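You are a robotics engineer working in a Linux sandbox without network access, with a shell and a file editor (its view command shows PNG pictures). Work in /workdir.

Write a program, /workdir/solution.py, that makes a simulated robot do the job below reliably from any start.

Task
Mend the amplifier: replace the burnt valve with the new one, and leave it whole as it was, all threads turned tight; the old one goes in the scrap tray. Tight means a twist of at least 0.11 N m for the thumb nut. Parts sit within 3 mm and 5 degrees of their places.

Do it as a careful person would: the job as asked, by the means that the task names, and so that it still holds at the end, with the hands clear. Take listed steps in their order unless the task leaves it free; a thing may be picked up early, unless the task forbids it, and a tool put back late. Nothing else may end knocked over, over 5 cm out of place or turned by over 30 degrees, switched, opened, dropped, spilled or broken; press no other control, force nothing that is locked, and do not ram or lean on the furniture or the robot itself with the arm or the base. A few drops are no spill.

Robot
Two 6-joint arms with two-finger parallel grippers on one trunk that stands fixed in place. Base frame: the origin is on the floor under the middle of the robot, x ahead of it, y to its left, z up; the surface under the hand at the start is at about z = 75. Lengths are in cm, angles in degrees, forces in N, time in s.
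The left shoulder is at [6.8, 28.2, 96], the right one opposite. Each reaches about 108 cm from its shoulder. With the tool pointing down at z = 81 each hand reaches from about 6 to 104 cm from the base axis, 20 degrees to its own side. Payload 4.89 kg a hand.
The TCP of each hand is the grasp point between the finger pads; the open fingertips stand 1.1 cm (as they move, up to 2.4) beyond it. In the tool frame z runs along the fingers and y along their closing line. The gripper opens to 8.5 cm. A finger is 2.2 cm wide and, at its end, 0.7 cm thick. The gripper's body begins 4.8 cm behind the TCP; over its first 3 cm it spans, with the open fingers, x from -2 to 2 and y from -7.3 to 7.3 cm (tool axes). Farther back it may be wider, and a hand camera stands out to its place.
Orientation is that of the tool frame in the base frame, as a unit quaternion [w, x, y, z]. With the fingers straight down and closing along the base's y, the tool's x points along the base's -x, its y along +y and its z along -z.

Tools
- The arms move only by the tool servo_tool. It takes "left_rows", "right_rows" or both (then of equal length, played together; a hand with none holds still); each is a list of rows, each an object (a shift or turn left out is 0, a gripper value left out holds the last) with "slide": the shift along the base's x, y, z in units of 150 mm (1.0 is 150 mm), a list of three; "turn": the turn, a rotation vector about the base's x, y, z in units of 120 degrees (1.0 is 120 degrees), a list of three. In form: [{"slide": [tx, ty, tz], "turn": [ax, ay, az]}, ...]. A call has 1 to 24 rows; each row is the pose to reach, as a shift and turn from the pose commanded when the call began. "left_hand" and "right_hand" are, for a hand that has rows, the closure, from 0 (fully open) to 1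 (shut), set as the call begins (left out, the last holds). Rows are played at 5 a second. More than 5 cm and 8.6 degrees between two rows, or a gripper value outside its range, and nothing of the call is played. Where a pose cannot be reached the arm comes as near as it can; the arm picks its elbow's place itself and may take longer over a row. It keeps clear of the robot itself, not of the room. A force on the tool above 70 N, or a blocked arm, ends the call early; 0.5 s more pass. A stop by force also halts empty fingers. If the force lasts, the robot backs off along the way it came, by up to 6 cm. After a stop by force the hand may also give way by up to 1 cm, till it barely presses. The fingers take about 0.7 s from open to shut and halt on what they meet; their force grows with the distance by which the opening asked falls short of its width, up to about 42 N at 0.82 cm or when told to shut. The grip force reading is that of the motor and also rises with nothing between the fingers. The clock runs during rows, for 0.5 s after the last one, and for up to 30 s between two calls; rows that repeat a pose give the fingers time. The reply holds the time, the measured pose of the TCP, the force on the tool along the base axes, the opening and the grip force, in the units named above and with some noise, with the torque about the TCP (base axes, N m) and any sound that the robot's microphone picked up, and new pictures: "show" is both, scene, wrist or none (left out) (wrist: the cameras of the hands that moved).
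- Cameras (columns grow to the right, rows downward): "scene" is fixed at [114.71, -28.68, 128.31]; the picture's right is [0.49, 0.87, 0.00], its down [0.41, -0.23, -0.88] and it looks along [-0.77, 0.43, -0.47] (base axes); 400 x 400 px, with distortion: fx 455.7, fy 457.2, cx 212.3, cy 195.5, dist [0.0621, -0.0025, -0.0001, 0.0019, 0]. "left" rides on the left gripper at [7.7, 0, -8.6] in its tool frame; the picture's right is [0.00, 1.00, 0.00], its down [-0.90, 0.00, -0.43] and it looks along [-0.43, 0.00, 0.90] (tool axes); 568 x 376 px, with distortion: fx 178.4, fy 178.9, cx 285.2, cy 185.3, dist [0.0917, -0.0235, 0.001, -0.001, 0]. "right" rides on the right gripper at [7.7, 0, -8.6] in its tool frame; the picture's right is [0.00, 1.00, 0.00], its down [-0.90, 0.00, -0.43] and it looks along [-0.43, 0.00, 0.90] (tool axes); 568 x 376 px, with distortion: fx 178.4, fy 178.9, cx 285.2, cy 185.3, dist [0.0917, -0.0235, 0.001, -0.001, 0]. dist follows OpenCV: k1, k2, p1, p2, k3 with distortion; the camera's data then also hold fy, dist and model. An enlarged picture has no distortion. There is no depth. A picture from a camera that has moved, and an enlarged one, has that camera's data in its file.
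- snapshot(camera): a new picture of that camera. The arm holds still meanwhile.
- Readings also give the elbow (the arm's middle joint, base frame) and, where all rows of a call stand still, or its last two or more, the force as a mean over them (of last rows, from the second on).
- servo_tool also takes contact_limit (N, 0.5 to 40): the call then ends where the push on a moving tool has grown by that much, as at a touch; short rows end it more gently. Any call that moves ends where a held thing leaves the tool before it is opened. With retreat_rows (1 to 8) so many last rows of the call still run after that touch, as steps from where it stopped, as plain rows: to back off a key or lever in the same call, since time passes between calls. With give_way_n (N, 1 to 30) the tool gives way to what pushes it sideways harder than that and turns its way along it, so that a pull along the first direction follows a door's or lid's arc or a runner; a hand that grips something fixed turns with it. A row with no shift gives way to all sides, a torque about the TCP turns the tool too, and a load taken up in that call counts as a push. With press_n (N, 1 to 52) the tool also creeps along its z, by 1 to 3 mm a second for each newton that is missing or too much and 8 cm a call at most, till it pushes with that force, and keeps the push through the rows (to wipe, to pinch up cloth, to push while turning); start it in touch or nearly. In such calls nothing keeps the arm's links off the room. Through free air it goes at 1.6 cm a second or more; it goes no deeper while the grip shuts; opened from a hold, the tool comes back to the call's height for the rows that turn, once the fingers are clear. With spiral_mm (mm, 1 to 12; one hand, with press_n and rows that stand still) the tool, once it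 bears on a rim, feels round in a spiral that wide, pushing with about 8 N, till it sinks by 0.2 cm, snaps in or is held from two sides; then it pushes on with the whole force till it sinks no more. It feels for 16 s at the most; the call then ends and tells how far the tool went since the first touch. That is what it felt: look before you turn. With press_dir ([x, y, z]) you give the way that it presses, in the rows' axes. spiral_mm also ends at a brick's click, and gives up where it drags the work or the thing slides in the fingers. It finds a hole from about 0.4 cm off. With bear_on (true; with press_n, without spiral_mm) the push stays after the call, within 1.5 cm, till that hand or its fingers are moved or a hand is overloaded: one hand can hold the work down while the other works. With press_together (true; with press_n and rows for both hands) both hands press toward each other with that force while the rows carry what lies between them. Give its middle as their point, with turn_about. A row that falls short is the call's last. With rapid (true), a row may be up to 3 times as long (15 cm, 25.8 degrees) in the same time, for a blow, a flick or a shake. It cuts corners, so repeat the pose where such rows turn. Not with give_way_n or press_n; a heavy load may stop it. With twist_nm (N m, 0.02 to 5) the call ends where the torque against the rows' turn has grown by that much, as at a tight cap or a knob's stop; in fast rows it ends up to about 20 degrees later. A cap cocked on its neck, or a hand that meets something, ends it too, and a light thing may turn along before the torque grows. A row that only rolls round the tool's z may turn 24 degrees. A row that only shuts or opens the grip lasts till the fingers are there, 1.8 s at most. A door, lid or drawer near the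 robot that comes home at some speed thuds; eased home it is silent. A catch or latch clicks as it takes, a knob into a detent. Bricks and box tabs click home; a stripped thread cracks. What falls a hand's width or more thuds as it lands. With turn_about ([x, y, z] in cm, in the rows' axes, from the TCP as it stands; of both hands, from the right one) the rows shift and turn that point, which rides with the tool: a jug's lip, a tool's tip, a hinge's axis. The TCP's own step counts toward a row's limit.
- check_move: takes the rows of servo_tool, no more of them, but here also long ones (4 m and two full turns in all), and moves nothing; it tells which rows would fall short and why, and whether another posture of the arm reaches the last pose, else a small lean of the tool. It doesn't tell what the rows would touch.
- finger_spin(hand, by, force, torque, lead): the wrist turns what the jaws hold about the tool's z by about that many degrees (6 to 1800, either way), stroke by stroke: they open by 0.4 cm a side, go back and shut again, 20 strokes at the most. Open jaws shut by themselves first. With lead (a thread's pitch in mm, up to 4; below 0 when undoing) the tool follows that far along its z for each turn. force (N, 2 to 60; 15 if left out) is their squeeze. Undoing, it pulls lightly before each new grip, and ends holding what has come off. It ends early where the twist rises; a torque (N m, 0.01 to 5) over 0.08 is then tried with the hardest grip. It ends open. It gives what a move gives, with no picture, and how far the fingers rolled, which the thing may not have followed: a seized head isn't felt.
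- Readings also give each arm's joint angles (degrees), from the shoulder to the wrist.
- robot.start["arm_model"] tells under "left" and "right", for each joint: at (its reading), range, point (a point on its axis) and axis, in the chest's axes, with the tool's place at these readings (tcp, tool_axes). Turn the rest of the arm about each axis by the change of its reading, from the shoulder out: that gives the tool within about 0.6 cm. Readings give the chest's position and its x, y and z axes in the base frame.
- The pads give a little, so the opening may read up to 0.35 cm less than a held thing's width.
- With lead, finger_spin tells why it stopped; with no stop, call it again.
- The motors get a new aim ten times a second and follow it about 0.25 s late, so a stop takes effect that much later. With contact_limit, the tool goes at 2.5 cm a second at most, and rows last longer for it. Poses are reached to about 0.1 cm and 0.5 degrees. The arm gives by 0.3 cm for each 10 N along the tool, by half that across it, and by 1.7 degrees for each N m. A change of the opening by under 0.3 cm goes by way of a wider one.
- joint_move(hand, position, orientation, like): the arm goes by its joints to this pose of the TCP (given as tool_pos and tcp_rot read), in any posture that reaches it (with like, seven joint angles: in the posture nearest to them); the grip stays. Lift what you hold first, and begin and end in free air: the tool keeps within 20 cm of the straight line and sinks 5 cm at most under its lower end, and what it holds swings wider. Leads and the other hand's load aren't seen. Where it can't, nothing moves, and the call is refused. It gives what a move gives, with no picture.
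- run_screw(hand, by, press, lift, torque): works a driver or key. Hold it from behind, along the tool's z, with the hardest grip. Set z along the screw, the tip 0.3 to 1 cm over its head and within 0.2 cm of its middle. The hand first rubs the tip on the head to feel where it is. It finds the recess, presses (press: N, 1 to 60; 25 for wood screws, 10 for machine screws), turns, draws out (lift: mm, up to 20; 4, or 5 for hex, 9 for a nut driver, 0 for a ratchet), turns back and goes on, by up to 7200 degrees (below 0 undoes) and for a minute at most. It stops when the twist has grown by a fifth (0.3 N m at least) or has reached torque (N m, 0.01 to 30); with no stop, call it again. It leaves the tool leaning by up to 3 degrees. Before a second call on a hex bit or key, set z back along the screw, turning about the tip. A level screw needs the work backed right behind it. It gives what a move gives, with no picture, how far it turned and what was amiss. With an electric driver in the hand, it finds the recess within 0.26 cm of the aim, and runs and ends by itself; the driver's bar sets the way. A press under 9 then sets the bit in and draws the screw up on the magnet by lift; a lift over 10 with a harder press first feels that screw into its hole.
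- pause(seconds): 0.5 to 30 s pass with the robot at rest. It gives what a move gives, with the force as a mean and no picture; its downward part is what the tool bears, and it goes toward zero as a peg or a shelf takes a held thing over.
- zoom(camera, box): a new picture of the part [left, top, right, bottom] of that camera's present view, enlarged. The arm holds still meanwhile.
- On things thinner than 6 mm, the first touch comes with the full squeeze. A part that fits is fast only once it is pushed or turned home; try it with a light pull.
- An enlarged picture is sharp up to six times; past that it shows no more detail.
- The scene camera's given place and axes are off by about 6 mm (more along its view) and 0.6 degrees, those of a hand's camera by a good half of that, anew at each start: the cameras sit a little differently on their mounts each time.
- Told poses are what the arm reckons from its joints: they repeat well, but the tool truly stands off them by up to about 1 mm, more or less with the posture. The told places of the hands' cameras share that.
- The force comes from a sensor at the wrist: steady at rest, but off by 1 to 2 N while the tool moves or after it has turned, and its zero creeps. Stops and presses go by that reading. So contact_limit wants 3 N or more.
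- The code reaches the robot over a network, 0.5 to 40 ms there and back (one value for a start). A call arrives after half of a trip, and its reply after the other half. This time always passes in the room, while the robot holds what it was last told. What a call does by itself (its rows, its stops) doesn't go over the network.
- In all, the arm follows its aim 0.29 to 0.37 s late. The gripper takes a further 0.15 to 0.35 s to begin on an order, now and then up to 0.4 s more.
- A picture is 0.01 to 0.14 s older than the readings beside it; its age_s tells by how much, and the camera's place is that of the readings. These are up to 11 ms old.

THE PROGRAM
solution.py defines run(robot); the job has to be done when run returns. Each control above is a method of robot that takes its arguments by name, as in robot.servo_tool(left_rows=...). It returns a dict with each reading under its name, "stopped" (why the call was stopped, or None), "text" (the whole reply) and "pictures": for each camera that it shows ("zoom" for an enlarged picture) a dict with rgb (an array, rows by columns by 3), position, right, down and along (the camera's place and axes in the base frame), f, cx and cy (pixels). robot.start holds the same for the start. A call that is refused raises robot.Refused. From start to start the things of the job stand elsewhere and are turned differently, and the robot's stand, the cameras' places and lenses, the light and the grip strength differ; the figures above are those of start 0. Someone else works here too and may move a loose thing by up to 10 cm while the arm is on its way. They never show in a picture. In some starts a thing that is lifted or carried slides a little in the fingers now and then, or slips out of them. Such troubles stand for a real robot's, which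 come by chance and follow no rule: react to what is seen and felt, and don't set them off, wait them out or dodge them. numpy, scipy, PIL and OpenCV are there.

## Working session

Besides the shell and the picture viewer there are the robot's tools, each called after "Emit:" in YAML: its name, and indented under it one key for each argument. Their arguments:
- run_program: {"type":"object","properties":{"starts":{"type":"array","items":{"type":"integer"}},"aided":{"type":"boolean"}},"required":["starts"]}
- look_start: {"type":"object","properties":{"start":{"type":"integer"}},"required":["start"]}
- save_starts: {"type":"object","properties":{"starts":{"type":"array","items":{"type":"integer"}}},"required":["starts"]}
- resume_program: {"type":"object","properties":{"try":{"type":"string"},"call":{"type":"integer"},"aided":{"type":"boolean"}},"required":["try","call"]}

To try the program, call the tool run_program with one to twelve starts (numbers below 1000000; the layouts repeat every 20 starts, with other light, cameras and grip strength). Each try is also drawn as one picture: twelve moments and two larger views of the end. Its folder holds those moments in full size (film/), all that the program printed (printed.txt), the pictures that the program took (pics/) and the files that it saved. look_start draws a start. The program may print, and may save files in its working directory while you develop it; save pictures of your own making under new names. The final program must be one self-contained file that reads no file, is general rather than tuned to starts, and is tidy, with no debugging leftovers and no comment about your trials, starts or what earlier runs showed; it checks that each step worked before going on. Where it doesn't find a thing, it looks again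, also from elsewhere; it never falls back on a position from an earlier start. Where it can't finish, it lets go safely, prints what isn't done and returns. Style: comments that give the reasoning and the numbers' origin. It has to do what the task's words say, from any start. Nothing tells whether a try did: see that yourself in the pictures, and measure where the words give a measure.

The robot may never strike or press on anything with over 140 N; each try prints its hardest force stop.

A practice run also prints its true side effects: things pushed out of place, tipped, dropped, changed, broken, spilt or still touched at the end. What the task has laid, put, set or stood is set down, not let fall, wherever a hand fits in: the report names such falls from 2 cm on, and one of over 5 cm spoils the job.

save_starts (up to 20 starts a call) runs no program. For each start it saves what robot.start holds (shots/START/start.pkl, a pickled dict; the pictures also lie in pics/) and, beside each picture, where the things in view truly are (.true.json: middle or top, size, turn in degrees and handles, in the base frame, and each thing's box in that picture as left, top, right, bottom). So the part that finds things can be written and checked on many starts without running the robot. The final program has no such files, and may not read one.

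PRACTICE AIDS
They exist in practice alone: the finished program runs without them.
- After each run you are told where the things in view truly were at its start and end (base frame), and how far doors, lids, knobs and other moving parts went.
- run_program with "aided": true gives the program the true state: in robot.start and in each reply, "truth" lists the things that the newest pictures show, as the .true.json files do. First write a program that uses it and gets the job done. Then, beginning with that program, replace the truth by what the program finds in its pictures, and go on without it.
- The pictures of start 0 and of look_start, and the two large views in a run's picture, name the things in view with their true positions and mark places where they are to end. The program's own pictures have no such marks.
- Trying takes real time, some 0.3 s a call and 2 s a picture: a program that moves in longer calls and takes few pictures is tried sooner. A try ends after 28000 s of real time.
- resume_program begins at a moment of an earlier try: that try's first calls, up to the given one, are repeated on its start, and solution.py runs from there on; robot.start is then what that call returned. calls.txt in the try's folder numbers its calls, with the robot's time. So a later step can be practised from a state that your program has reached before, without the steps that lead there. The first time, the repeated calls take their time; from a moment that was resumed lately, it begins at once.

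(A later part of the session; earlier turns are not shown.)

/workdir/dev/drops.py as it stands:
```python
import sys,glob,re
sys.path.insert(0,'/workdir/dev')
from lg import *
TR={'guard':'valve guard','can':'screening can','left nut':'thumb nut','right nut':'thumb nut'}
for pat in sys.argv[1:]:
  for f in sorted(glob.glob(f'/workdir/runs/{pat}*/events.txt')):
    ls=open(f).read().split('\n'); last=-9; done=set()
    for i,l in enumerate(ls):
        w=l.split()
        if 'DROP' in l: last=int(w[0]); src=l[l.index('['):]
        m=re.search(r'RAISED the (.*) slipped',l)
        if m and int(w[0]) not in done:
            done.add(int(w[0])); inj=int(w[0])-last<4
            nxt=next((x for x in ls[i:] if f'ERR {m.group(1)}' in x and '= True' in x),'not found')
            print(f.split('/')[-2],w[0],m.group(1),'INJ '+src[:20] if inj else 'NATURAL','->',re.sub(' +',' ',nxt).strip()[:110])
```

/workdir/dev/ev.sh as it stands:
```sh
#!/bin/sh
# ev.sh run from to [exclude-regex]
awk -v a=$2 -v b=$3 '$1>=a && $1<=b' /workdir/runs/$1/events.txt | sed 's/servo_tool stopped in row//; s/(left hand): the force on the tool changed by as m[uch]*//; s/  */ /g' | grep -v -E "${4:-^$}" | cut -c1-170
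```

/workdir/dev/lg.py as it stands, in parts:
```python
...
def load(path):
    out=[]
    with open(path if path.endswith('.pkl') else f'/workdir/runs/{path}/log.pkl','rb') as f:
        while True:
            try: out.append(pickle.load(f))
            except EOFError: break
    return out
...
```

Emit:
run_program:
  starts: [21,22,23,24,26,28,29,31,34,36,37,38]
  aided: true

```text
start 21: the program ran to its end; ended at 1346 s after 399 calls; force stops 0; side effects: none; picture: runs/022_start21/film.png
truly, at the start (base frame, cm): valve guard middle [66.0, 8.0, 87.2], turned -90.0 degrees; new valve middle [64.0, 32.0, 77.8], turned -64.0 degrees; power valve middle [66.0, 12.4, 83.1], turned -90.0 degrees; power valve middle [66.0, 3.6, 83.1], turned -90.0 degrees; screening can middle [66.0, 8.0, 82.7], turned -90.0 degrees; thumb nut middle [66.0, 16.5, 88.7], turned -90.0 degrees; thumb nut middle [66.0, -0.5, 88.7], turned -90.0 degrees; burnt valve middle [66.0, 8.0, 82.2], turned -90.0 degrees; scrap top [70.0, -12.0, 75.4], turned -90.0 degrees; valve holder middle [70.0, 25.0, 76.2], turned -90.0 degrees; amplifier middle [69.0, 8.0, 81.9], turned -90.0 degrees
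truly, at the end (base frame, cm): valve guard middle [66.0, 7.9, 87.2], turned -90.0 degrees; new valve middle [66.0, 8.0, 82.2], turned -69.0 degrees; power valve middle [66.0, 12.4, 83.1], turned -90.0 degrees; power valve middle [66.0, 3.6, 83.1], turned -90.0 degrees; screening can middle [66.0, 8.0, 82.7], turned -90.0 degrees; thumb nut middle [66.0, 16.5, 88.7], turned 25.0 degrees; thumb nut middle [66.0, -0.5, 88.7], turned -115.0 degrees; burnt valve middle [70.0, -12.1, 76.5], turned 120.0 degrees; scrap top [70.0, -12.0, 75.4], turned -90.0 degrees
truly, parts that move: charger switch turns from -12 (shut) to 12 (open) degrees: -12 at the start, -12 to -12 on the way, -12 at the end; second spring contact slides from 0 (shut) to 4 (open) mm: -0 at the start, -0 to -0 on the way, -0 at the end; first spring contact slides from 0 (shut) to 4 (open) mm: -0 at the start, -0 to -0 on the way, -0 at the end; copy button slides from 0 (shut) to 2 (open) mm: -0 at the start, -0 to -0 on the way, -0 at the end; dock switch turns from -12 (shut) to 12 (open) degrees: -12 at the start, -12 to -12 on the way, -12 at the end
The amplifier is mended.

start 22: the program ran to its end; ended at 1761 s after 662 calls; force stops 0; side effects: none; picture: runs/022_start22/film.png
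truly, at the start (base frame, cm): valve guard middle [76.0, 8.0, 87.2], turned -90.0 degrees; new valve middle [69.0, 26.0, 77.8], turned -72.0 degrees; power valve middle [76.0, 12.4, 83.1], turned -90.0 degrees; power valve middle [76.0, 3.6, 83.1], turned -90.0 degrees; screening can middle [76.0, 8.0, 82.7], turned -90.0 degrees; thumb nut middle [76.0, 16.5, 88.7], turned -90.0 degrees; thumb nut middle [76.0, -0.5, 88.7], turned -90.0 degrees; burnt valve middle [76.0, 8.0, 82.2], turned -90.0 degrees; scrap top [80.0, -12.0, 75.4], turned -90.0 degrees; scrap tray middle [80.0, -12.0, 76.4], turned -90.0 degrees
truly, at the end (base frame, cm): valve guard middle [76.0, 8.0, 87.2], turned -90.0 degrees; new valve middle [75.9, 8.0, 82.2], turned -67.0 degrees; power valve middle [76.0, 12.4, 83.1], turned -90.0 degrees; power valve middle [76.0, 3.6, 83.1], turned -90.0 degrees; screening can middle [76.0, 8.0, 82.7], turned -102.0 degrees; thumb nut middle [76.0, 16.5, 88.7], turned -116.0 degrees; thumb nut middle [76.0, -0.5, 88.7], turned -116.0 degrees; burnt valve middle [79.5, -11.3, 76.4], turned -91.0 degrees; scrap top [80.0, -12.0, 75.4], turned -90.0 degrees
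truly, parts that move: charger switch turns from -12 (shut) to 12 (open) degrees: -12 at the start, -12 to -12 on the way, -12 at the end; second spring contact slides from 0 (shut) to 4 (open) mm: -0 at the start, -0 to -0 on the way, -0 at the end; first spring contact slides from 0 (shut) to 4 (open) mm: -0 at the start, -0 to -0 on the way, -0 at the end; copy button slides from 0 (shut) to 2 (open) mm: -0 at the start, -0 to -0 on the way, -0 at the end; dock switch turns from -12 (shut) to 12 (open) degrees: -12 at the start, -12 to -12 on the way, -12 at the end
the new valve did not go home; trying again
The amplifier is mended.

start 23: the program ran to its end; ended at 1401 s after 440 calls; force stops 0; side effects: none; picture: runs/022_start23/film.png
truly, at the start (base frame, cm): valve guard middle [71.0, 18.0, 87.2], turned -90.0 degrees; new valve middle [65.7, 35.2, 77.8], turned -170.0 degrees; power valve middle [71.0, 22.4, 83.1], turned -90.0 degrees; power valve middle [71.0, 13.6, 83.1], turned -90.0 degrees; screening can middle [71.0, 18.0, 82.7], turned -90.0 degrees; thumb nut middle [71.0, 26.5, 88.7], turned -90.0 degrees; thumb nut middle [71.0, 9.5, 88.7], turned -90.0 degrees; burnt valve middle [71.0, 18.0, 82.2], turned -90.0 degrees; scrap top [75.0, -2.0, 75.4], turned -90.0 degrees
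truly, at the end (base frame, cm): valve guard middle [71.0, 18.0, 87.2], turned -90.0 degrees; new valve middle [71.0, 18.0, 82.2], turned -170.0 degrees; power valve middle [70.9, 22.4, 83.1], turned -90.0 degrees; power valve middle [71.0, 13.6, 83.1], turned -90.0 degrees; screening can middle [71.0, 18.0, 82.7], turned -90.0 degrees; thumb nut middle [70.9, 26.5, 88.7], turned -113.0 degrees; thumb nut middle [71.0, 9.5, 88.7], turned -120.0 degrees; burnt valve middle [74.8, -1.9, 76.5], turned -90.0 degrees; scrap top [75.0, -2.0, 75.4], turned -90.0 degrees
truly, parts that move: charger switch turns from -12 (shut) to 12 (open) degrees: -12 at the start, -12 to -12 on the way, -12 at the end; second spring contact slides from 0 (shut) to 4 (open) mm: -0 at the start, -0 to -0 on the way, -0 at the end; first spring contact slides from 0 (shut) to 4 (open) mm: -0 at the start, -0 to -0 on the way, -0 at the end; dock switch turns from -12 (shut) to 12 (open) degrees: -12 at the start, -12 to -12 on the way, -12 at the end; copy button slides from 0 (shut) to 2 (open) mm: -0 at the start, -0 to -0 on the way, -0 at the end
the left nut is not where it was; trying again
The amplifier is mended.

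start 24: the program ran to its end; ended at 1462 s after 403 calls; force stops 0; side effects: none; picture: runs/022_start24/film.png
truly, at the start (base frame, cm): valve guard middle [61.0, 13.0, 87.2], turned -90.0 degrees; new valve middle [61.5, 40.4, 77.8], turned -11.0 degrees; power valve middle [61.0, 17.4, 83.1], turned -90.0 degrees; power valve middle [61.0, 8.6, 83.1], turned -90.0 degrees; screening can middle [61.0, 13.0, 82.7], turned -90.0 degrees; thumb nut middle [61.0, 21.5, 88.7], turned -90.0 degrees; thumb nut middle [61.0, 4.5, 88.7], turned -90.0 degrees; burnt valve middle [61.0, 13.0, 82.2], turned -90.0 degrees; scrap top [61.0, -4.2, 75.4], turned 164.0 degrees; scrap tray middle [61.0, -4.2, 76.4], turned 164.0 degrees; drive middle [81.8, 44.0, 80.8], turned -90.0 degrees; amplifier middle [64.0, 13.0, 81.9], turned -90.0 degrees; copy button middle [82.5, 56.2, 80.5], slid to -0.0 (shut 0.0, open 0.2); drive middle [86.0, 44.0, 80.8], turned -90.0 degrees; pen middle [75.9, 55.4, 75.4], turned -93.0 degrees; guitar pick middle [76.9, -6.9, 75.1], turned -90.0 degrees
truly, at the end (base frame, cm): valve guard middle [61.0, 13.0, 87.2], turned -90.0 degrees; new valve middle [61.0, 13.0, 82.2], turned -14.0 degrees; power valve middle [61.0, 17.4, 83.1], turned -90.0 degrees; power valve middle [61.0, 8.6, 83.1], turned -90.0 degrees; screening can middle [61.0, 13.0, 82.7], turned -89.0 degrees; thumb nut middle [61.0, 21.5, 88.7], turned 22.0 degrees; thumb nut middle [61.0, 4.5, 88.7], turned 60.0 degrees; burnt valve middle [60.7, -4.1, 76.5], turned -90.0 degrees; scrap top [61.0, -4.2, 75.4], turned 164.0 degrees; valve holder middle [65.0, 30.0, 76.2], turned -90.0 degrees
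truly, parts that move: copy button slides from 0 (shut) to 2 (open) mm: -0 at the start, -0 to -0 on the way, -0 at the end; dock switch turns from -12 (shut) to 12 (open) degrees: -12 at the start, -12 to -12 on the way, -12 at the end; charger switch turns from -12 (shut) to 12 (open) degrees: -12 at the start, -12 to -12 on the way, -12 at the end; first spring contact slides from 0 (shut) to 4 (open) mm: -0 at the start, -0 to -0 on the way, -0 at the end; second spring contact slides from 0 (shut) to 4 (open) mm: -0 at the start, -0 to -0 on the way, -0 at the end
The amplifier is mended.

start 26: the program ran to its end; ended at 1687 s after 618 calls; force stops 0; side effects: none; picture: runs/022_start26/film.png
truly, at the start (base frame, cm): valve guard middle [76.0, 18.0, 87.2], turned -90.0 degrees; new valve middle [84.8, 34.7, 77.8], turned -50.0 degrees; power valve middle [76.0, 22.4, 83.1], turned -90.0 degrees; power valve middle [76.0, 13.6, 83.1], turned -90.0 degrees; screening can middle [76.0, 18.0, 82.7], turned -90.0 degrees; thumb nut middle [76.0, 26.5, 88.7], turned -90.0 degrees; thumb nut middle [76.0, 9.5, 88.7], turned -90.0 degrees; burnt valve middle [76.0, 18.0, 82.2], turned -90.0 degrees; scrap top [74.9, -0.4, 75.4], turned 135.0 degrees; scrap tray middle [74.9, -0.4, 76.4], turned 135.0 degrees; valve holder middle [80.0, 35.0, 76.2], turned -90.0 degrees
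truly, at the end (base frame, cm): valve guard middle [76.0, 17.9, 87.2], turned -90.0 degrees; new valve middle [76.0, 18.0, 82.2], turned -148.0 degrees; power valve middle [76.0, 22.4, 83.1], turned -90.0 degrees; power valve middle [76.0, 13.6, 83.1], turned -90.0 degrees; screening can middle [76.0, 18.0, 82.7], turned -90.0 degrees; thumb nut middle [76.0, 26.5, 88.7], turned -71.0 degrees; thumb nut middle [76.0, 9.5, 88.7], turned 117.0 degrees; burnt valve middle [74.8, -0.4, 76.5], turned -45.0 degrees; scrap top [74.9, -0.4, 75.4], turned 135.0 degrees
truly, parts that move: charger switch turns from -12 (shut) to 12 (open) degrees: -12 at the start, -12 to -12 on the way, -12 at the end; second spring contact slides from 0 (shut) to 4 (open) mm: -0 at the start, -0 to -0 on the way, -0 at the end; first spring contact slides from 0 (shut) to 4 (open) mm: -0 at the start, -0 to -0 on the way, -0 at the end; copy button slides from 0 (shut) to 2 (open) mm: -0 at the start, -0 to -0 on the way, -0 at the end; dock switch turns from -12 (shut) to 12 (open) degrees: -12 at the start, -12 to -12 on the way, -12 at the end
the new valve did not go home; trying again
the right nut is not where it was; trying again
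The amplifier is mended.

start 28: the program ran to its end; ended at 1334 s after 423 calls; force stops 0; side effects: none; picture: runs/022_start28/film.png
truly, at the start (base frame, cm): valve guard middle [61.0, 3.0, 87.2], turned -90.0 degrees; new valve middle [58.4, 19.2, 77.8], turned -108.0 degrees; power valve middle [61.0, 7.4, 83.1], turned -90.0 degrees; power valve middle [61.0, -1.4, 83.1], turned -90.0 degrees; screening can middle [61.0, 3.0, 82.7], turned -90.0 degrees; thumb nut middle [61.0, 11.5, 88.7], turned -90.0 degrees; thumb nut middle [61.0, -5.5, 88.7], turned -90.0 degrees; burnt valve middle [61.0, 3.0, 82.2], turned -90.0 degrees; scrap top [65.0, -17.0, 75.4], turned -90.0 degrees; valve holder middle [65.0, 20.0, 76.2], turned -90.0 degrees; amplifier middle [64.0, 3.0, 81.9], turned -90.0 degrees; scrap tray middle [65.0, -17.0, 76.4], turned -90.0 degrees
truly, at the end (base frame, cm): valve guard middle [61.0, 3.0, 87.2], turned -90.0 degrees; new valve middle [61.0, 3.0, 82.2], turned -104.0 degrees; power valve middle [61.0, 7.4, 83.1], turned -90.0 degrees; power valve middle [61.0, -1.4, 83.1], turned -90.0 degrees; screening can middle [61.0, 3.0, 82.7], turned -89.0 degrees; thumb nut middle [61.0, 11.5, 88.7], turned -117.0 degrees; thumb nut middle [61.0, -5.5, 88.7], turned -145.0 degrees; burnt valve middle [65.0, -17.5, 76.5], turned 121.0 degrees; scrap top [65.0, -17.0, 75.4], turned -90.0 degrees
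truly, parts that move: charger switch turns from -12 (shut) to 12 (open) degrees: -12 at the start, -12 to -12 on the way, -12 at the end; second spring contact slides from 0 (shut) to 4 (open) mm: -0 at the start, -0 to -0 on the way, -0 at the end; first spring contact slides from 0 (shut) to 4 (open) mm: -0 at the start, -0 to -0 on the way, -0 at the end; copy button slides from 0 (shut) to 2 (open) mm: -0 at the start, -0 to -0 on the way, -0 at the end; dock switch turns from -12 (shut) to 12 (open) degrees: -12 at the start, -12 to -12 on the way, -12 at the end
The amplifier is mended.

start 29: the program ran to its end; ended at 1321 s after 408 calls; force stops 0; side effects: none; picture: runs/022_start29/film.png
truly, at the start (base frame, cm): valve guard middle [66.0, -2.0, 87.2], turned -90.0 degrees; new valve middle [58.1, 8.3, 77.8], turned 4.0 degrees; power valve middle [66.0, 2.4, 83.1], turned -90.0 degrees; power valve middle [66.0, -6.4, 83.1], turned -90.0 degrees; screening can middle [66.0, -2.0, 82.7], turned -90.0 degrees; thumb nut middle [66.0, 6.5, 88.7], turned -90.0 degrees; thumb nut middle [66.0, -10.5, 88.7], turned -90.0 degrees; burnt valve middle [66.0, -2.0, 82.2], turned -90.0 degrees; scrap top [65.9, -19.4, 75.4], turned -22.0 degrees; valve holder middle [70.0, 15.0, 76.2], turned -90.0 degrees
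truly, at the end (base frame, cm): valve guard middle [66.0, -2.0, 87.2], turned -90.0 degrees; new valve middle [66.0, -2.0, 82.2], turned 7.0 degrees; power valve middle [66.0, 2.4, 83.1], turned -90.0 degrees; power valve middle [66.0, -6.4, 83.1], turned -90.0 degrees; screening can middle [66.0, -2.0, 82.7], turned -90.0 degrees; thumb nut middle [66.0, 6.5, 88.7], turned 14.0 degrees; thumb nut middle [66.0, -10.5, 88.7], turned -132.0 degrees; burnt valve middle [65.6, -19.3, 76.5], turned 75.0 degrees; scrap top [65.9, -19.4, 75.4], turned -22.0 degrees
truly, parts that move: charger switch turns from -12 (shut) to 12 (open) degrees: -12 at the start, -12 to -12 on the way, -12 at the end; second spring contact slides from 0 (shut) to 4 (open) mm: -0 at the start, -0 to -0 on the way, -0 at the end; first spring contact slides from 0 (shut) to 4 (open) mm: -0 at the start, -0 to -0 on the way, -0 at the end; copy button slides from 0 (shut) to 2 (open) mm: -0 at the start, -0 to -0 on the way, -0 at the end; dock switch turns from -12 (shut) to 12 (open) degrees: -12 at the start, -12 to -12 on the way, -12 at the end
The amplifier is mended.

start 31: the program ran to its end; ended at 1371 s after 421 calls; force stops 0; side effects: none; picture: runs/022_start31/film.png
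truly, at the start (base frame, cm): valve guard middle [76.0, 13.0, 87.2], turned -90.0 degrees; new valve middle [66.9, 21.4, 77.8], turned 157.0 degrees; power valve middle [76.0, 17.4, 83.1], turned -90.0 degrees; power valve middle [76.0, 8.6, 83.1], turned -90.0 degrees; screening can middle [76.0, 13.0, 82.7], turned -90.0 degrees; thumb nut middle [76.0, 21.5, 88.7], turned -90.0 degrees; thumb nut middle [76.0, 4.5, 88.7], turned -90.0 degrees; burnt valve middle [76.0, 13.0, 82.2], turned -90.0 degrees; scrap top [75.2, -5.0, 75.4], turned -19.0 degrees; valve holder middle [80.0, 30.0, 76.2], turned -90.0 degrees
truly, at the end (base frame, cm): valve guard middle [76.0, 13.0, 87.2], turned -90.0 degrees; new valve middle [76.0, 13.0, 82.2], turned 104.0 degrees; power valve middle [76.0, 17.4, 83.1], turned -90.0 degrees; power valve middle [76.0, 8.6, 83.1], turned -90.0 degrees; screening can middle [76.0, 13.0, 82.7], turned -90.0 degrees; thumb nut middle [76.0, 21.5, 88.7], turned 33.0 degrees; thumb nut middle [76.0, 4.5, 88.7], turned -121.0 degrees; burnt valve middle [75.0, -4.9, 76.5], turned -90.0 degrees; scrap top [75.2, -5.0, 75.4], turned -19.0 degrees
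truly, parts that move: charger switch turns from -12 (shut) to 12 (open) degrees: -12 at the start, -12 to -12 on the way, -12 at the end; first spring contact slides from 0 (shut) to 4 (open) mm: -0 at the start, -0 to -0 on the way, -0 at the end; second spring contact slides from 0 (shut) to 4 (open) mm: -0 at the start, -0 to -0 on the way, -0 at the end; dock switch turns from -12 (shut) to 12 (open) degrees: -12 at the start, -12 to -12 on the way, -12 at the end; copy button slides from 0 (shut) to 2 (open) mm: -0 at the start, -0 to -0 on the way, -0 at the end
The amplifier is mended.

start 34: the program ran to its end; ended at 1370 s after 401 calls; force stops 0; side effects: none; picture: runs/022_start34/film.png
truly, at the start (base frame, cm): valve guard middle [66.0, 13.0, 87.2], turned -90.0 degrees; new valve middle [75.9, 32.8, 77.8], turned -170.0 degrees; power valve middle [66.0, 17.4, 83.1], turned -90.0 degrees; power valve middle [66.0, 8.6, 83.1], turned -90.0 degrees; screening can middle [66.0, 13.0, 82.7], turned -90.0 degrees; thumb nut middle [66.0, 21.5, 88.7], turned -90.0 degrees; thumb nut middle [66.0, 4.5, 88.7], turned -90.0 degrees; burnt valve middle [66.0, 13.0, 82.2], turned -90.0 degrees; scrap top [66.9, -5.3, 75.4], turned -130.0 degrees; scrap tray middle [66.9, -5.3, 76.4], turned -130.0 degrees; amplifier middle [69.0, 13.0, 81.9], turned -90.0 degrees; guitar pick middle [81.9, -6.9, 75.1], turned -90.0 degrees; tin lid middle [85.0, 1.0, 77.8], turned -90.0 degrees; valve holder middle [70.0, 30.0, 76.2], turned -90.0 degrees; guitar pick middle [86.3, -11.5, 75.1], turned -40.0 degrees
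truly, at the end (base frame, cm): valve guard middle [66.0, 12.9, 87.2], turned -90.0 degrees; new valve middle [66.0, 13.0, 82.2], turned -170.0 degrees; power valve middle [66.0, 17.4, 83.1], turned -90.0 degrees; power valve middle [66.0, 8.6, 83.1], turned -90.0 degrees; screening can middle [66.0, 13.0, 82.7], turned -91.0 degrees; thumb nut middle [66.0, 21.5, 88.7], turned 37.0 degrees; thumb nut middle [66.0, 4.5, 88.7], turned -106.0 degrees; burnt valve middle [66.7, -5.3, 76.5], turned -45.0 degrees; scrap top [66.9, -5.3, 75.4], turned -130.0 degrees
truly, parts that move: charger switch turns from -12 (shut) to 12 (open) degrees: -12 at the start, -12 to -12 on the way, -12 at the end; second spring contact slides from 0 (shut) to 4 (open) mm: -0 at the start, -0 to -0 on the way, -0 at the end; first spring contact slides from 0 (shut) to 4 (open) mm: -0 at the start, -0 to -0 on the way, -0 at the end; copy button slides from 0 (shut) to 2 (open) mm: -0 at the start, -0 to -0 on the way, -0 at the end; dock switch turns from -12 (shut) to 12 (open) degrees: -12 at the start, -12 to -12 on the way, -12 at the end
The amplifier is mended.

start 36: the program ran to its end; ended at 1594 s after 565 calls; force stops 0; side effects: none; picture: runs/022_start36/film.png
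truly, at the start (base frame, cm): valve guard middle [76.0, 3.0, 87.2], turned -90.0 degrees; new valve middle [68.5, 16.2, 77.8], turned -95.0 degrees; power valve middle [76.0, 7.4, 83.1], turned -90.0 degrees; power valve middle [76.0, -1.4, 83.1], turned -90.0 degrees; screening can middle [76.0, 3.0, 82.7], turned -90.0 degrees; thumb nut middle [76.0, 11.5, 88.7], turned -90.0 degrees; thumb nut middle [76.0, -5.5, 88.7], turned -90.0 degrees; burnt valve middle [76.0, 3.0, 82.2], turned -90.0 degrees; scrap top [80.0, -17.0, 75.4], turned -90.0 degrees
truly, at the end (base frame, cm): valve guard middle [76.0, 3.0, 87.2], turned -90.0 degrees; new valve middle [76.0, 3.0, 82.2], turned -90.0 degrees; power valve middle [76.0, 7.4, 83.1], turned -90.0 degrees; power valve middle [76.0, -1.4, 83.1], turned -90.0 degrees; screening can middle [76.0, 3.0, 82.7], turned -104.0 degrees; thumb nut middle [76.0, 11.5, 88.7], turned -116.0 degrees; thumb nut middle [76.0, -5.5, 88.7], turned -136.0 degrees; burnt valve middle [79.7, -16.9, 76.5], turned -90.0 degrees; scrap top [80.0, -17.0, 75.4], turned -90.0 degrees
truly, parts that move: charger switch turns from -12 (shut) to 12 (open) degrees: -12 at the start, -12 to -12 on the way, -12 at the end; second spring contact slides from 0 (shut) to 4 (open) mm: -0 at the start, -0 to -0 on the way, -0 at the end; first spring contact slides from 0 (shut) to 4 (open) mm: -0 at the start, -0 to -0 on the way, -0 at the end; copy button slides from 0 (shut) to 2 (open) mm: -0 at the start, -0 to -0 on the way, -0 at the end; dock switch turns from -12 (shut) to 12 (open) degrees: -12 at the start, -12 to -12 on the way, -12 at the end
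the can did not go home; trying again
The amplifier is mended.

start 37: the program ran to its end; ended at 2787 s after 1676 calls; force stops 0; side effects: none; picture: runs/022_start37/film.png
truly, at the start (base frame, cm): valve guard middle [61.0, 8.0, 87.2], turned -90.0 degrees; new valve middle [52.5, 0.7, 77.8], turned 147.0 degrees; power valve middle [61.0, 12.4, 83.1], turned -90.0 degrees; power valve middle [61.0, 3.6, 83.1], turned -90.0 degrees; screening can middle [61.0, 8.0, 82.7], turned -90.0 degrees; thumb nut middle [61.0, 16.5, 88.7], turned -90.0 degrees; thumb nut middle [61.0, -0.5, 88.7], turned -90.0 degrees; burnt valve middle [61.0, 8.0, 82.2], turned -90.0 degrees; scrap top [65.0, -12.0, 75.4], turned -90.0 degrees; valve holder middle [65.0, 25.0, 76.2], turned -90.0 degrees; amplifier middle [64.0, 8.0, 81.9], turned -90.0 degrees; marker middle [75.8, 29.8, 75.7], turned -86.0 degrees; charger switch middle [80.7, 23.6, 78.0], turned to -12.0 degrees (shut -12.0, open 12.0); scrap tray middle [65.0, -12.0, 76.4], turned -90.0 degrees; drive middle [81.8, 39.0, 80.8], turned -90.0 degrees; battery middle [81.0, 13.3, 75.7], turned -82.0 degrees
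truly, at the end (base frame, cm): valve guard middle [61.0, 7.9, 87.2], turned -90.0 degrees; new valve middle [61.0, 8.0, 82.2], turned 143.0 degrees; power valve middle [61.0, 12.4, 83.1], turned -90.0 degrees; power valve middle [61.0, 3.6, 83.1], turned -90.0 degrees; screening can middle [61.0, 8.0, 82.7], turned -98.0 degrees; thumb nut middle [61.8, 8.0, 88.7], turned -23.0 degrees; thumb nut middle [61.0, 35.0, 75.7], turned 91.0 degrees; burnt valve middle [64.8, -12.1, 76.5], turned -91.0 degrees; scrap top [65.0, -12.0, 75.4], turned -90.0 degrees; valve holder middle [65.0, 25.0, 76.2], turned -90.0 degrees
truly, parts that move: charger switch turns from -12 (shut) to 12 (open) degrees: -12 at the start, -12 to -12 on the way, -12 at the end; second spring contact slides from 0 (shut) to 4 (open) mm: -0 at the start, -0 to -0 on the way, -0 at the end; first spring contact slides from 0 (shut) to 4 (open) mm: -0 at the start, -0 to -0 on the way, -0 at the end; copy button slides from 0 (shut) to 2 (open) mm: -0 at the start, -0 to -0 on the way, -0 at the end; dock switch turns from -12 (shut) to 12 (open) degrees: -12 at the start, -12 to -12 on the way, -12 at the end
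the left nut slipped out of the fingers; trying again
the left nut did not go home; trying again
the left nut did not go home; trying again
the left nut slipped out of the fingers; trying again
the left nut did not go home; trying again
the left nut did not go home; trying again
the left nut did not go home; trying again
the left nut did not go home; trying again
the left nut did not go home; trying again
the left nut did not go home; trying again
the left nut slipped out of the fingers; trying again
Stopped: too many setbacks. Not done: screw the left nut tight; screw the right nut tight; take the hand away.

start 38: the program ran to its end; ended at 1963 s after 1048 calls; force stops 0; side effects: none; picture: runs/022_start38/film.png
truly, at the start (base frame, cm): valve guard middle [71.0, 3.0, 87.2], turned -90.0 degrees; new valve middle [69.2, 16.4, 77.8], turned 33.0 degrees; power valve middle [71.0, 7.4, 83.1], turned -90.0 degrees; power valve middle [71.0, -1.4, 83.1], turned -90.0 degrees; screening can middle [71.0, 3.0, 82.7], turned -90.0 degrees; thumb nut middle [71.0, 11.5, 88.7], turned -90.0 degrees; thumb nut middle [71.0, -5.5, 88.7], turned -90.0 degrees; burnt valve middle [71.0, 3.0, 82.2], turned -90.0 degrees; scrap top [75.0, -17.0, 75.4], turned -90.0 degrees; valve holder middle [75.0, 20.0, 76.2], turned -90.0 degrees; amplifier middle [74.0, 3.0, 81.9], turned -90.0 degrees
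truly, at the end (base frame, cm): valve guard middle [67.0, 44.0, 75.7], turned -90.0 degrees; new valve middle [71.5, 3.0, 82.8], turned 15.0 degrees; power valve middle [71.1, 7.4, 83.1], turned -90.0 degrees; power valve middle [71.1, -1.4, 83.1], turned -90.0 degrees; screening can middle [78.4, 0.1, 86.9], turned -30.0 degrees; thumb nut middle [66.9, 24.9, 75.7], turned -93.0 degrees; thumb nut middle [74.0, 30.0, 75.7], turned -91.0 degrees; burnt valve middle [74.7, -17.5, 76.5], turned 91.0 degrees; scrap top [75.0, -17.0, 75.4], turned -90.0 degrees
truly, parts that move: charger switch turns from -12 (shut) to 12 (open) degrees: -12 at the start, -12 to -12 on the way, -12 at the end; second spring contact slides from 0 (shut) to 4 (open) mm: -0 at the start, -0 to -0 on the way, -0 at the end; first spring contact slides from 0 (shut) to 4 (open) mm: -0 at the start, -0 to -0 on the way, -0 at the end; dock switch turns from -12 (shut) to 12 (open) degrees: -12 at the start, -12 to -12 on the way, -12 at the end; copy button slides from 0 (shut) to 2 (open) mm: -0 at the start, -0 to -0 on the way, -0 at the end
the can did not go home; trying again
the can did not go home; trying again
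the can did not go home; trying again
the amplifier is not where it was; trying again
the amplifier is not where it was; trying again
the can did not go home; trying again
the amplifier is not where it was; trying again
the amplifier is not where it was; trying again
the can did not go home; trying again
the can did not go home; trying again
Stopped: too many setbacks. Not done: put the can back; put the guard back; screw the left nut tight; screw the right nut tight; take the hand away.
```

```bash
cd /workdir; python dev/drops.py 022; for s in 21 22 23 24 26 28 29 31 34 36; do echo -n "$s: "; grep -h "YAW" runs/022_start$s/events.txt | awk '{printf "%s ", $NF; if($4=="after") printf "| "}'; grep -h "torque grew" runs/022_start$s/events.txt | grep -o "row [0-9]*" | tr '\n' ' '; python - <<E
import sys; sys.path.insert(0,'dev')
from lg import *
L=load('022_start$s'); print('g',max(d.get('left_gripper_force',0) for n,t,k,d in L), 'spins',sum(n=='finger_spin' for n,t,k,d in L))
E
done
```

```text
022_start37 85 left nut NATURAL -> 111 364.4 = True [55.23 27.40 75.09 y-4.8 t0.0] ERR left nut [ 0.03 -0. 0.13] tilt 0.0/180
022_start37 730 left nut NATURAL -> 757 1620.2 = True [61.54 16.46 88.78 y-6.1 t39.7] ERR left nut [ 0. -0.05 0.15] tilt 39.7/140
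022_start37 1673 left nut NATURAL -> not found
21: 28.0 28.0 25.0 | -115.0 -115.0 -115.0 | row 6 row 4 g 28.3 spins 10
22: -110.0 -111.0 -116.0 | -116.0 -116.0 -116.0 | row 3 row 4 g 31.4 spins 10
23: -107.0 -108.0 -113.0 | -117.0 -118.0 -120.0 | row 4 row 3 g 28.4 spins 11
24: 22.0 22.0 22.0 | 60.0 60.0 60.0 | row 4 row 3 g 27.5 spins 12
26: -70.0 -71.0 -71.0 | 120.0 120.0 117.0 | row 3 row 3 g 26.7 spins 10
28: -117.0 -117.0 -117.0 | -139.0 -138.0 -145.0 | row 3 row 5 g 26.4 spins 10
29: 18.0 18.0 14.0 | -126.0 -128.0 -132.0 | row 6 row 11 g 31.6 spins 10
31: 40.0 39.0 33.0 | -115.0 -117.0 -121.0 | row 3 row 4 g 43.4 spins 10
34: 46.0 44.0 37.0 | -96.0 -97.0 -106.0 | row 4 row 4 g 40.4 spins 10
36: -114.0 -115.0 -116.0 | -132.0 -132.0 -136.0 | row 3 row 4 g 31.3 spins 10
```

```bash
cd /workdir; for s in 22 26 38; do echo "== $s"; n=$(grep -n "take burnt valve" runs/022_start$s/events.txt | head -1 | cut -d: -f1); tail -n +$n runs/022_start$s/events.txt | sed 's/servo_tool stopped in row//; s/(left hand): the force on the tool changed by as m[uch]*//; s/  */ /g' | grep -E 'ERR (burnt|new|can)|sight|^[0-9 .]* = \[[^y]*\]$|seat|! ' | grep -v "ERR burnt valve.*tilt [89]" | head -24 | cut -c1-135; done
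```

```text
== 22
 163 699.5 = [75.99 7.90 79.37 y-0.1 t0.0] ERR burnt valve [-0.01 -0.1 0.02] tilt 0.0/0
 166 703.2 = [76.00 7.90 79.37 y-0.1 t0.0] ERR burnt valve [-0. -0.1 0.02] tilt 0.0/0
 169 709.5 ! servo_tool ['heard: pop'] pos [76.02, 7.9, 90.01] F [0.1, -0.1, -1.0] T -0.02 w 2.08
 171 711.2 = held [-0.04 0.03 5.48 y89.7 t179.8] slant -0.0 ERR burnt valve [-0.02 -0.17 -0.03] tilt 0.1/1
 181 739.7 ! 19 [] pos [77.57, -12.05, 78.82] F [0.4, 0.1, 1.1] T -0.02 w 2.08
 203 778.5 = [68.98 25.98 75.02 y-8.8 t0.0] ERR new valve [-0.02 -0.02 0.07] tilt 0.0/0
 206 782.1 = [68.98 25.94 75.02 y-8.8 t0.0] ERR new valve [-0.02 -0.06 0.07] tilt 0.0/0
 211 790.1 = held [0.06 0.04 5.49 y89.8 t179.5] slant -0.2 ERR new valve [-0.04 -0.2 -0.08] tilt 0.1/0
 211 790.1 seat new valve 0.50 18 
 211 790.1 sight [0. 0. 6.] [76.00 7.86 84.86 y89.7 t179.5] [5. 0. 0.]
 213 793.3 = [ 0. 0.09 -0. ]
 215 794.8 = held [0.06 0.04 5.45 y89.8 t179.5] slant -0.2 ERR new valve [-0.05 -0.19 0.04] tilt 0.2/0
 219 807.1 ! servo_tool ['heard: snap'] pos [76.06, 7.82, 84.69] F [-2.8, 1.5, 16.3] T 0.01 w 2.08
 220 808.6 ! servo_tool ['heard: pop'] pos [76.04, 7.84, 85.72] F [-0.2, 0.0, -1.4] T 0.0 w 2.08
 227 820.5 ! servo_tool ['heard: snap'] pos [76.11, 7.84, 84.72] F [-6.7, 3.2, 16.2] T 0.01 w 2.08
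 228 822.0 ! servo_tool ['heard: pop'] pos [76.18, 7.76, 85.74] F [0.5, -0.5, -0.6] T -0.02 w 2.08
 235 833.9 ! servo_tool ['heard: snap'] pos [76.06, 7.89, 84.7] F [-4.1, -2.9, 15.9] T 0.02 w 2.08
 236 835.4 ! servo_tool ['heard: pop'] pos [76.1, 8.09, 85.7] F [0.1, -0.2, -0.4] T -0.03 w 2.08
 243 847.3 ! servo_tool ['heard: snap'] pos [76.03, 7.92, 84.68] F [-1.1, -1.8, 16.3] T 0.01 w 2.08
 244 848.8 ! servo_tool ['heard: pop'] pos [75.97, 8.03, 85.72] F [0.5, 0.0, -0.1] T -0.03 w 2.08
 249 858.0 ! servo_tool ['heard: snap'] pos [76.01, 7.85, 84.69] F [0.2, 0.7, 15.9] T 0.01 w 2.08
 250 859.5 ! servo_tool ['heard: pop'] pos [75.92, 7.78, 85.71] F [-0.2, -0.3, -1.1] T -0.01 w 2.08
 257 871.4 ! servo_tool ['heard: snap'] pos [76.02, 7.77, 84.68] F [-1.9, 2.2, 16.5] T 0.02 w 2.08
 258 872.9 ! servo_tool ['heard: pop'] pos [76.02, 7.76, 85.73] F [-0.1, -0.3, -0.4] T -0.02 w 2.08
== 26
 161 688.2 = [75.99 17.97 79.31 y0.0 t0.0] ERR burnt valve [-0.01 -0.03 -0.04] tilt 0.0/0
 164 691.8 = [75.98 17.96 79.31 y0.0 t0.0] ERR burnt valve [-0.02 -0.04 -0.04] tilt 0.0/0
 167 697.6 ! servo_tool ['heard: pop'] pos [76.06, 18.0, 90.01] F [0.4, -0.5, -0.3] T -0.02 w 2.08
 169 699.3 = held [-0.00 -0.02 5.45 y89.8 t179.7] slant -0.3 ERR burnt valve [ 0.02 -0.06 -0.08] tilt 0.3/0
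 178 725.6 ! 19 [] pos [73.32, -2.08, 78.77] F [0.1, -0.1, 0.8] T -0.01 w 2.08
 200 765.1 = [84.87 34.72 74.92 y4.7 t0.0] ERR new valve [ 0.07 0.02 -0.03] tilt 0.0/0
 203 768.7 = [84.89 34.76 74.92 y4.7 t0.0] ERR new valve [ 0.09 0.06 -0.03] tilt 0.0/0
 208 776.7 = held [0.06 -0.01 5.47 y-165.2 t179.8] slant -0.2 ERR new valve [ 0.11 0.08 -0.17] tilt 0.1/0
 208 776.7 seat new valve 0.50 18 
 208 776.7 sight [0. 0. 6.] [76.00 17.92 84.78 y104.8 t179.8] [5. 0. 0.]
 211 782.3 = [0.02 0.08 0. ]
 213 783.9 = held [0.06 0.01 5.42 y-165.2 t179.8] slant -0.2 ERR new valve [ 0.03 -0.17 -0.12] tilt 0.1/0
 220 799.9 ! servo_tool ['heard: snap'] pos [76.04, 17.93, 84.57] F [-2.9, 0.7, 16.3] T 0.02 w 2.04
 221 801.4 ! servo_tool ['heard: pop'] pos [76.03, 17.96, 85.63] F [-1.1, -0.4, -0.5] T -0.01 w 2.04
 228 812.9 ! servo_tool ['heard: snap'] pos [76.04, 17.91, 84.56] F [-7.7, 0.6, 14.8] T 0.04 w 2.04
 229 814.4 ! servo_tool ['heard: pop'] pos [76.23, 17.95, 85.71] F [0.4, 0.3, -0.4] T -0.02 w 2.04
 236 826.1 ! servo_tool ['heard: snap'] pos [76.05, 17.98, 84.58] F [-3.9, -1.6, 16.0] T 0.0 w 2.04
 237 827.6 ! servo_tool ['heard: pop'] pos [76.05, 18.0, 85.69] F [-0.7, -0.3, -0.2] T -0.01 w 2.04
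 244 839.3 ! servo_tool ['heard: snap'] pos [75.98, 18.0, 84.59] F [-0.5, -1.2, 15.9] T 0.03 w 2.04
 245 840.8 ! servo_tool ['heard: pop'] pos [75.9, 18.07, 85.58] F [-0.1, 0.5, -1.0] T -0.02 w 2.04
 252 852.7 ! servo_tool ['heard: snap'] pos [76.0, 17.95, 84.58] F [1.1, 1.2, 15.4] T 0.02 w 2.04
 253 854.2 ! servo_tool ['heard: pop'] pos [75.85, 17.92, 85.54] F [0.3, 0.5, -0.4] T -0.02 w 2.04
 258 862.6 ! 16 [] pos [75.98, 17.79, 85.26] F [0.4, 0.1, 1.8] T 0.02 w 2.04
 264 871.8 ! 15 [] pos [76.13, 17.82, 85.24] F [-0.5, -0.2, 2.5] T 0.01 w 2.04
== 38
 158 689.1 = [71.01 2.86 79.35 y0.0 t0.0] ERR burnt valve [ 0.01 -0.14 0. ] tilt 0.0/0
 161 692.8 = [71.04 2.83 79.35 y0.0 t0.0] ERR burnt valve [ 0.04 -0.17 0. ] tilt 0.0/0
 164 698.8 ! servo_tool ['heard: pop'] pos [71.07, 2.85, 90.03] F [0.1, 0.0, -0.6] T -0.03 w 2.08
 166 700.5 = held [-0.05 -0.03 5.32 y90.1 t179.9] slant -0.1 ERR burnt valve [-0.02 -0.16 0.05] tilt 0.2/1
 176 728.5 ! 17 [] pos [72.61, -17.21, 78.81] F [-0.2, 0.8, 1.3] T -0.06 w 2.08
 197 765.3 = [69.23 16.29 75.13 y1.6 t0.0] ERR new valve [ 0.03 -0.11 0.18] tilt 0.0/0
 200 768.9 = [69.22 16.29 75.13 y1.6 t0.0] ERR new valve [ 0.02 -0.11 0.18] tilt 0.0/0
 205 776.2 = held [-0.01 -0.02 5.35 y89.9 t179.6] slant -0.3 ERR new valve [ 0.08 -0.09 0.16] tilt 0.1/0
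 205 776.2 seat new valve 0.50 18 
 205 776.2 sight [0. 0. 6.] [71.04 2.86 84.70 y89.9 t179.6] [5. 0. 0.]
 207 778.9 = [-0.03 0.11 -0. ]
 209 780.7 = held [-0.01 -0.02 5.34 y89.9 t179.6] slant -0.3 ERR new valve [ 0.02 -0.1 0.14] tilt 0.1/0
 216 796.8 ! 19 ['heard: snap'] pos [71.05, 2.81, 84.82] F [-2.8, 1.3, -0.3] T 0.0 w 2.11
 227 811.2 = True [71.03 2.85 79.38 y0.5 t0.0] ERR new valve [ 0.03 -0.05 0.03] tilt 0.0/2
 231 822.5 = [76.99 38.90 75.06 y104.9 t0.1] ERR can [ 0.09 -0.1 0.07] tilt 0.1/0
 234 826.1 = [77.00 38.89 75.06 y104.9 t0.1] ERR can [ 0.1 -0.11 0.07] tilt 0.1/0
 239 834.1 = held [0.15 -0.07 6.93 y90.3 t179.5] slant -0.2 ERR can [ 0.04 -0.06 0.17] tilt 0.1/0
 239 834.1 seat can 0.80 8 
 239 834.1 sight [0. 0. 6.] [71.04 2.70 86.19 y90.3 t179.5] [5. 0. 0.]
 242 840.8 = [ 0.1 0.31 -0. ]
 244 842.5 = held [0.15 -0.06 6.93 y90.3 t179.5] slant -0.2 ERR can [ 0.03 -0.08 0.1 ] tilt 0.6/1
 251 856.6 ! 10 [] pos [71.15, 2.98, 87.06] F [-0.9, -0.6, 0.9] T -0.01 w 3.04
 257 864.7 ! 10 [] pos [71.25, 2.99, 87.07] F [-1.9, -2.2, 1.1] T 0.03 w 3.04
 263 873.1 ! 10 [] pos [71.17, 3.13, 87.07] F [-1.3, -2.5, 1.3] T 0.01 w 3.04
```

```bash
cd /workdir; sh dev/ev.sh 022_start38 251 470 'fit|best|withdraw|inspect' | cut -c1-125 | head -50; echo; n=$(grep -n "seat can" runs/022_start36/events.txt | head -1 | cut -d' ' -f1-3); echo $n; grep -E "seat can" -B12 -A32 runs/022_start36/events.txt | sed 's/servo_tool stopped in row//; s/(left hand): the force on the tool changed by as m[uch]*//; s/  */ /g' | grep -v -E 'fit|best|withdraw|inspect|glance can$' | head -34 | cut -c1-125
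```

```text
 251 856.6 ! 10 [] pos [71.15, 2.98, 87.06] F [-0.9, -0.6, 0.9] T -0.01 w 3.04
 257 864.7 ! 10 [] pos [71.25, 2.99, 87.07] F [-1.9, -2.2, 1.1] T 0.03 w 3.04
 263 873.1 ! 10 [] pos [71.17, 3.13, 87.07] F [-1.3, -2.5, 1.3] T 0.01 w 3.04
 271 883.8 ! 10 [] pos [71.09, 3.12, 87.05] F [-0.3, -1.1, 1.4] T 0.01 w 3.04
 279 894.7 ! 10 [] pos [71.03, 3.02, 87.05] F [0.3, 0.3, 1.4] T 0.03 w 3.04
 285 902.9 ! 10 [] pos [71.1, 2.88, 87.1] F [-0.3, 0.5, 0.5] T 0.0 w 3.04
 293 913.5 ! 9 [] pos [71.19, 2.85, 87.09] F [0.4, 0.1, 1.0] T 0.02 w 3.04
 301 924.0 ! 9 [] pos [71.41, 2.95, 87.07] F [-4.7, -1.3, 2.1] T 0.03 w 3.04
 309 934.8 ! 10 [] pos [71.4, 3.16, 87.1] F [-4.3, -0.1, 2.3] T 0.01 w 3.04
 317 945.5 ! 10 [] pos [71.23, 3.23, 87.1] F [-0.3, 0.4, 1.0] T -0.01 w 3.04
 325 956.2 ! 10 [] pos [71.14, 3.26, 87.11] F [0.4, 0.1, 1.0] T 0.03 w 3.04
 333 968.4 ! 17 [] pos [70.96, 3.15, 86.35] F [0.4, 0.1, 1.6] T 0.01 w 3.04
 341 979.3 ! 9 [] pos [70.9, 3.0, 87.13] F [0.8, 0.1, 0.7] T 0.02 w 3.04
 349 989.9 ! 9 [] pos [70.92, 2.76, 87.1] F [-0.5, 0.0, 2.0] T 0.0 w 3.04
 354 996.7 ! 9 [] pos [71.04, 2.7, 87.08] F [0.3, 0.6, 0.5] T -0.02 w 3.04
 362 1007.4 ! 10 [] pos [71.23, 2.72, 87.04] F [-1.4, 0.8, 1.2] T 0.0 w 3.04
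 369 1016.9 ! 10 [] pos [71.37, 2.82, 87.01] F [-3.7, -0.6, 1.0] T 0.0 w 3.04
 370 1017.8 seat RAISED the can did not go home
 382 1033.1 = True [71.01 2.90 75.05 y0.0 t0.0] ERR amplifier [ 0.01 -0.1 0.1 ] tilt 0.0/0
 382 1033.1 check_hold 
 383 1033.1 = held [0.15 -0.06 6.87 y90.3 t179.5] slant -0.2 ERR can [-0.05 -0.19 0.08] tilt 0.4/1
 383 1033.1 seat can 0.80 8 
 383 1033.1 = [71.00 2.77 86.12 y90.3 t179.5]
 383 1033.1 sight [0. 0. 6.] [71.00 2.77 86.12 y90.3 t179.5] [5. 0. 0.]
 386 1040.5 = [0.37 0.06 0. ]
 387 1042.0 check_hold 
 388 1042.0 = held [0.15 -0.06 6.87 y90.3 t179.5] slant -0.2 ERR can [-0.01 -0.07 0.07] tilt 0.1/1
 393 1053.4 ! 9 [] pos [71.37, 2.83, 87.02] F [0.4, -0.3, 1.2] T 0.0 w 3.01
 401 1064.2 ! 10 [] pos [71.43, 2.76, 86.94] F [-2.6, -0.8, 1.2] T 0.02 w 3.04
 409 1074.9 ! 10 [] pos [71.41, 3.0, 86.96] F [-5.2, 0.1, 1.5] T 0.02 w 3.04
 416 1084.3 ! 10 [] pos [71.37, 2.9, 86.96] F [-3.1, 1.0, 1.3] T 0.0 w 3.01
 424 1095.1 ! 10 [] pos [71.31, 2.79, 86.96] F [-0.1, 0.1, 1.1] T 0.0 w 3.01
 432 1105.8 ! 10 [] pos [71.31, 2.69, 86.92] F [-3.1, 0.1, 1.6] T 0.01 w 3.01
 440 1116.7 ! 11 [] pos [71.41, 2.71, 86.85] F [-5.1, 1.1, 1.0] T 0.06 w 3.01
 449 1129.1 ! 11 [] pos [71.49, 2.77, 86.75] F [-5.5, 0.6, 2.6] T 0.03 w 2.96
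 458 1142.0 ! 12 [] pos [71.49, 2.98, 86.71] F [-4.3, 0.7, 2.3] T 0.0 w 2.96
 463 1149.4 ! 12 [] pos [71.41, 3.07, 86.73] F [-3.0, -1.3, 2.1] T -0.01 w 2.91

173: 240
 228 814.6 take can
 228 814.6 = [82.01 38.98 82.02 y-165.1 t180.0]
 232 825.7 = [81.95 38.94 75.02 y104.9 t0.2] ERR can [0.05 0.05 0.03] tilt 0.2/0
 235 829.4 = [81.95 38.94 75.02 y104.9 t0.2] ERR can [0.05 0.05 0.03] tilt 0.2/0
 239 837.3 check_hold 
 240 837.3 = held [0.01 0.00 6.90 y90.0 t179.7] slant 0.2 ERR can [-0.06 -0.01 0.03] tilt 0.2/0
 240 837.3 seat can 0.80 8 
 240 837.3 = [76.01 2.90 86.12 y90.1 t179.7]
 240 837.3 sight [0. 0. 6.] [76.01 2.90 86.12 y90.1 t179.7] [5. 0. 0.]
 243 844.0 = [-0.01 0.05 0. ]
 244 845.5 check_hold 
 245 845.5 = held [0.01 0.00 6.90 y90.0 t179.7] slant 0.2 ERR can [0.06 0.01 0.05] tilt 0.2/0
 252 859.7 ! 10 [] pos [76.04, 2.93, 86.96] F [0.1, -0.4, 1.0] T 0.01 w 2.96
 259 869.3 ! 10 [] pos [76.13, 2.88, 86.96] F [-0.7, 0.2, 0.8] T 0.01 w 2.96
 267 880.1 ! 10 [] pos [76.09, 3.03, 86.97] F [-0.1, -0.3, 0.6] T 0.02 w 2.96
 275 891.0 ! 10 [] pos [75.95, 3.03, 86.95] F [0.1, -0.1, 0.8] T 0.0 w 2.96
 283 901.7 ! 9 [] pos [75.88, 2.97, 86.99] F [-0.5, 0.0, 1.8] T 0.0 w 2.96
 291 912.6 ! 10 [] pos [75.98, 2.82, 86.95] F [-0.3, -0.4, 1.2] T 0.01 w 2.96
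 299 923.5 ! 10 [] pos [76.08, 2.82, 86.96] F [0.0, -0.2, 0.9] T 0.0 w 2.96
 305 931.9 ! 11 [] pos [76.29, 2.9, 86.98] F [-0.3, -0.6, 0.4] T 0.02 w 2.96
 311 940.2 ! 10 [] pos [76.25, 3.08, 86.99] F [-0.4, -0.8, 0.9] T 0.01 w 2.96
 318 949.9 ! 11 [] pos [76.13, 3.15, 86.97] F [0.2, -0.6, 1.4] T 0.01 w 2.96
 326 960.6 ! 9 [] pos [75.89, 3.12, 86.98] F [-0.2, -0.6, 1.2] T 0.01 w 2.96
 334 971.4 ! 10 [] pos [75.79, 3.11, 86.97] F [-0.4, 0.2, 0.6] T 0.01 w 2.96
 341 980.9 ! 10 [] pos [75.75, 2.94, 86.97] F [0.4, 0.1, 1.3] T 0.01 w 2.96
 349 991.6 ! 10 [] pos [75.8, 2.71, 86.97] F [0.6, 0.9, 1.1] T 0.01 w 2.96
 357 1002.6 ! 10 [] pos [75.88, 2.65, 86.96] F [0.6, 0.1, 1.3] T 0.0 w 2.96
 365 1013.5 ! 10 [] pos [76.11, 2.66, 86.97] F [0.0, 0.3, 0.4] T 0.01 w 2.96
 372 1023.0 ! 10 [] pos [76.23, 2.76, 86.97] F [-0.3, 0.4, 1.4] T 0.01 w 2.96
 373 1024.0 seat RAISED the can did not go home
 384 1038.0 = True [75.97 2.96 75.02 y0.2 t0.0] ERR amplifier [-0.03 -0.04 0.07] tilt 0.0/0
 384 1038.0 check_hold 
 385 1038.0 = held [0.01 0.01 6.90 y90.0 t179.7] slant 0.2 ERR can [-0.01 -0.01 0.14] tilt 0.1/1
 385 1038.0 seat can 0.80 8 
```

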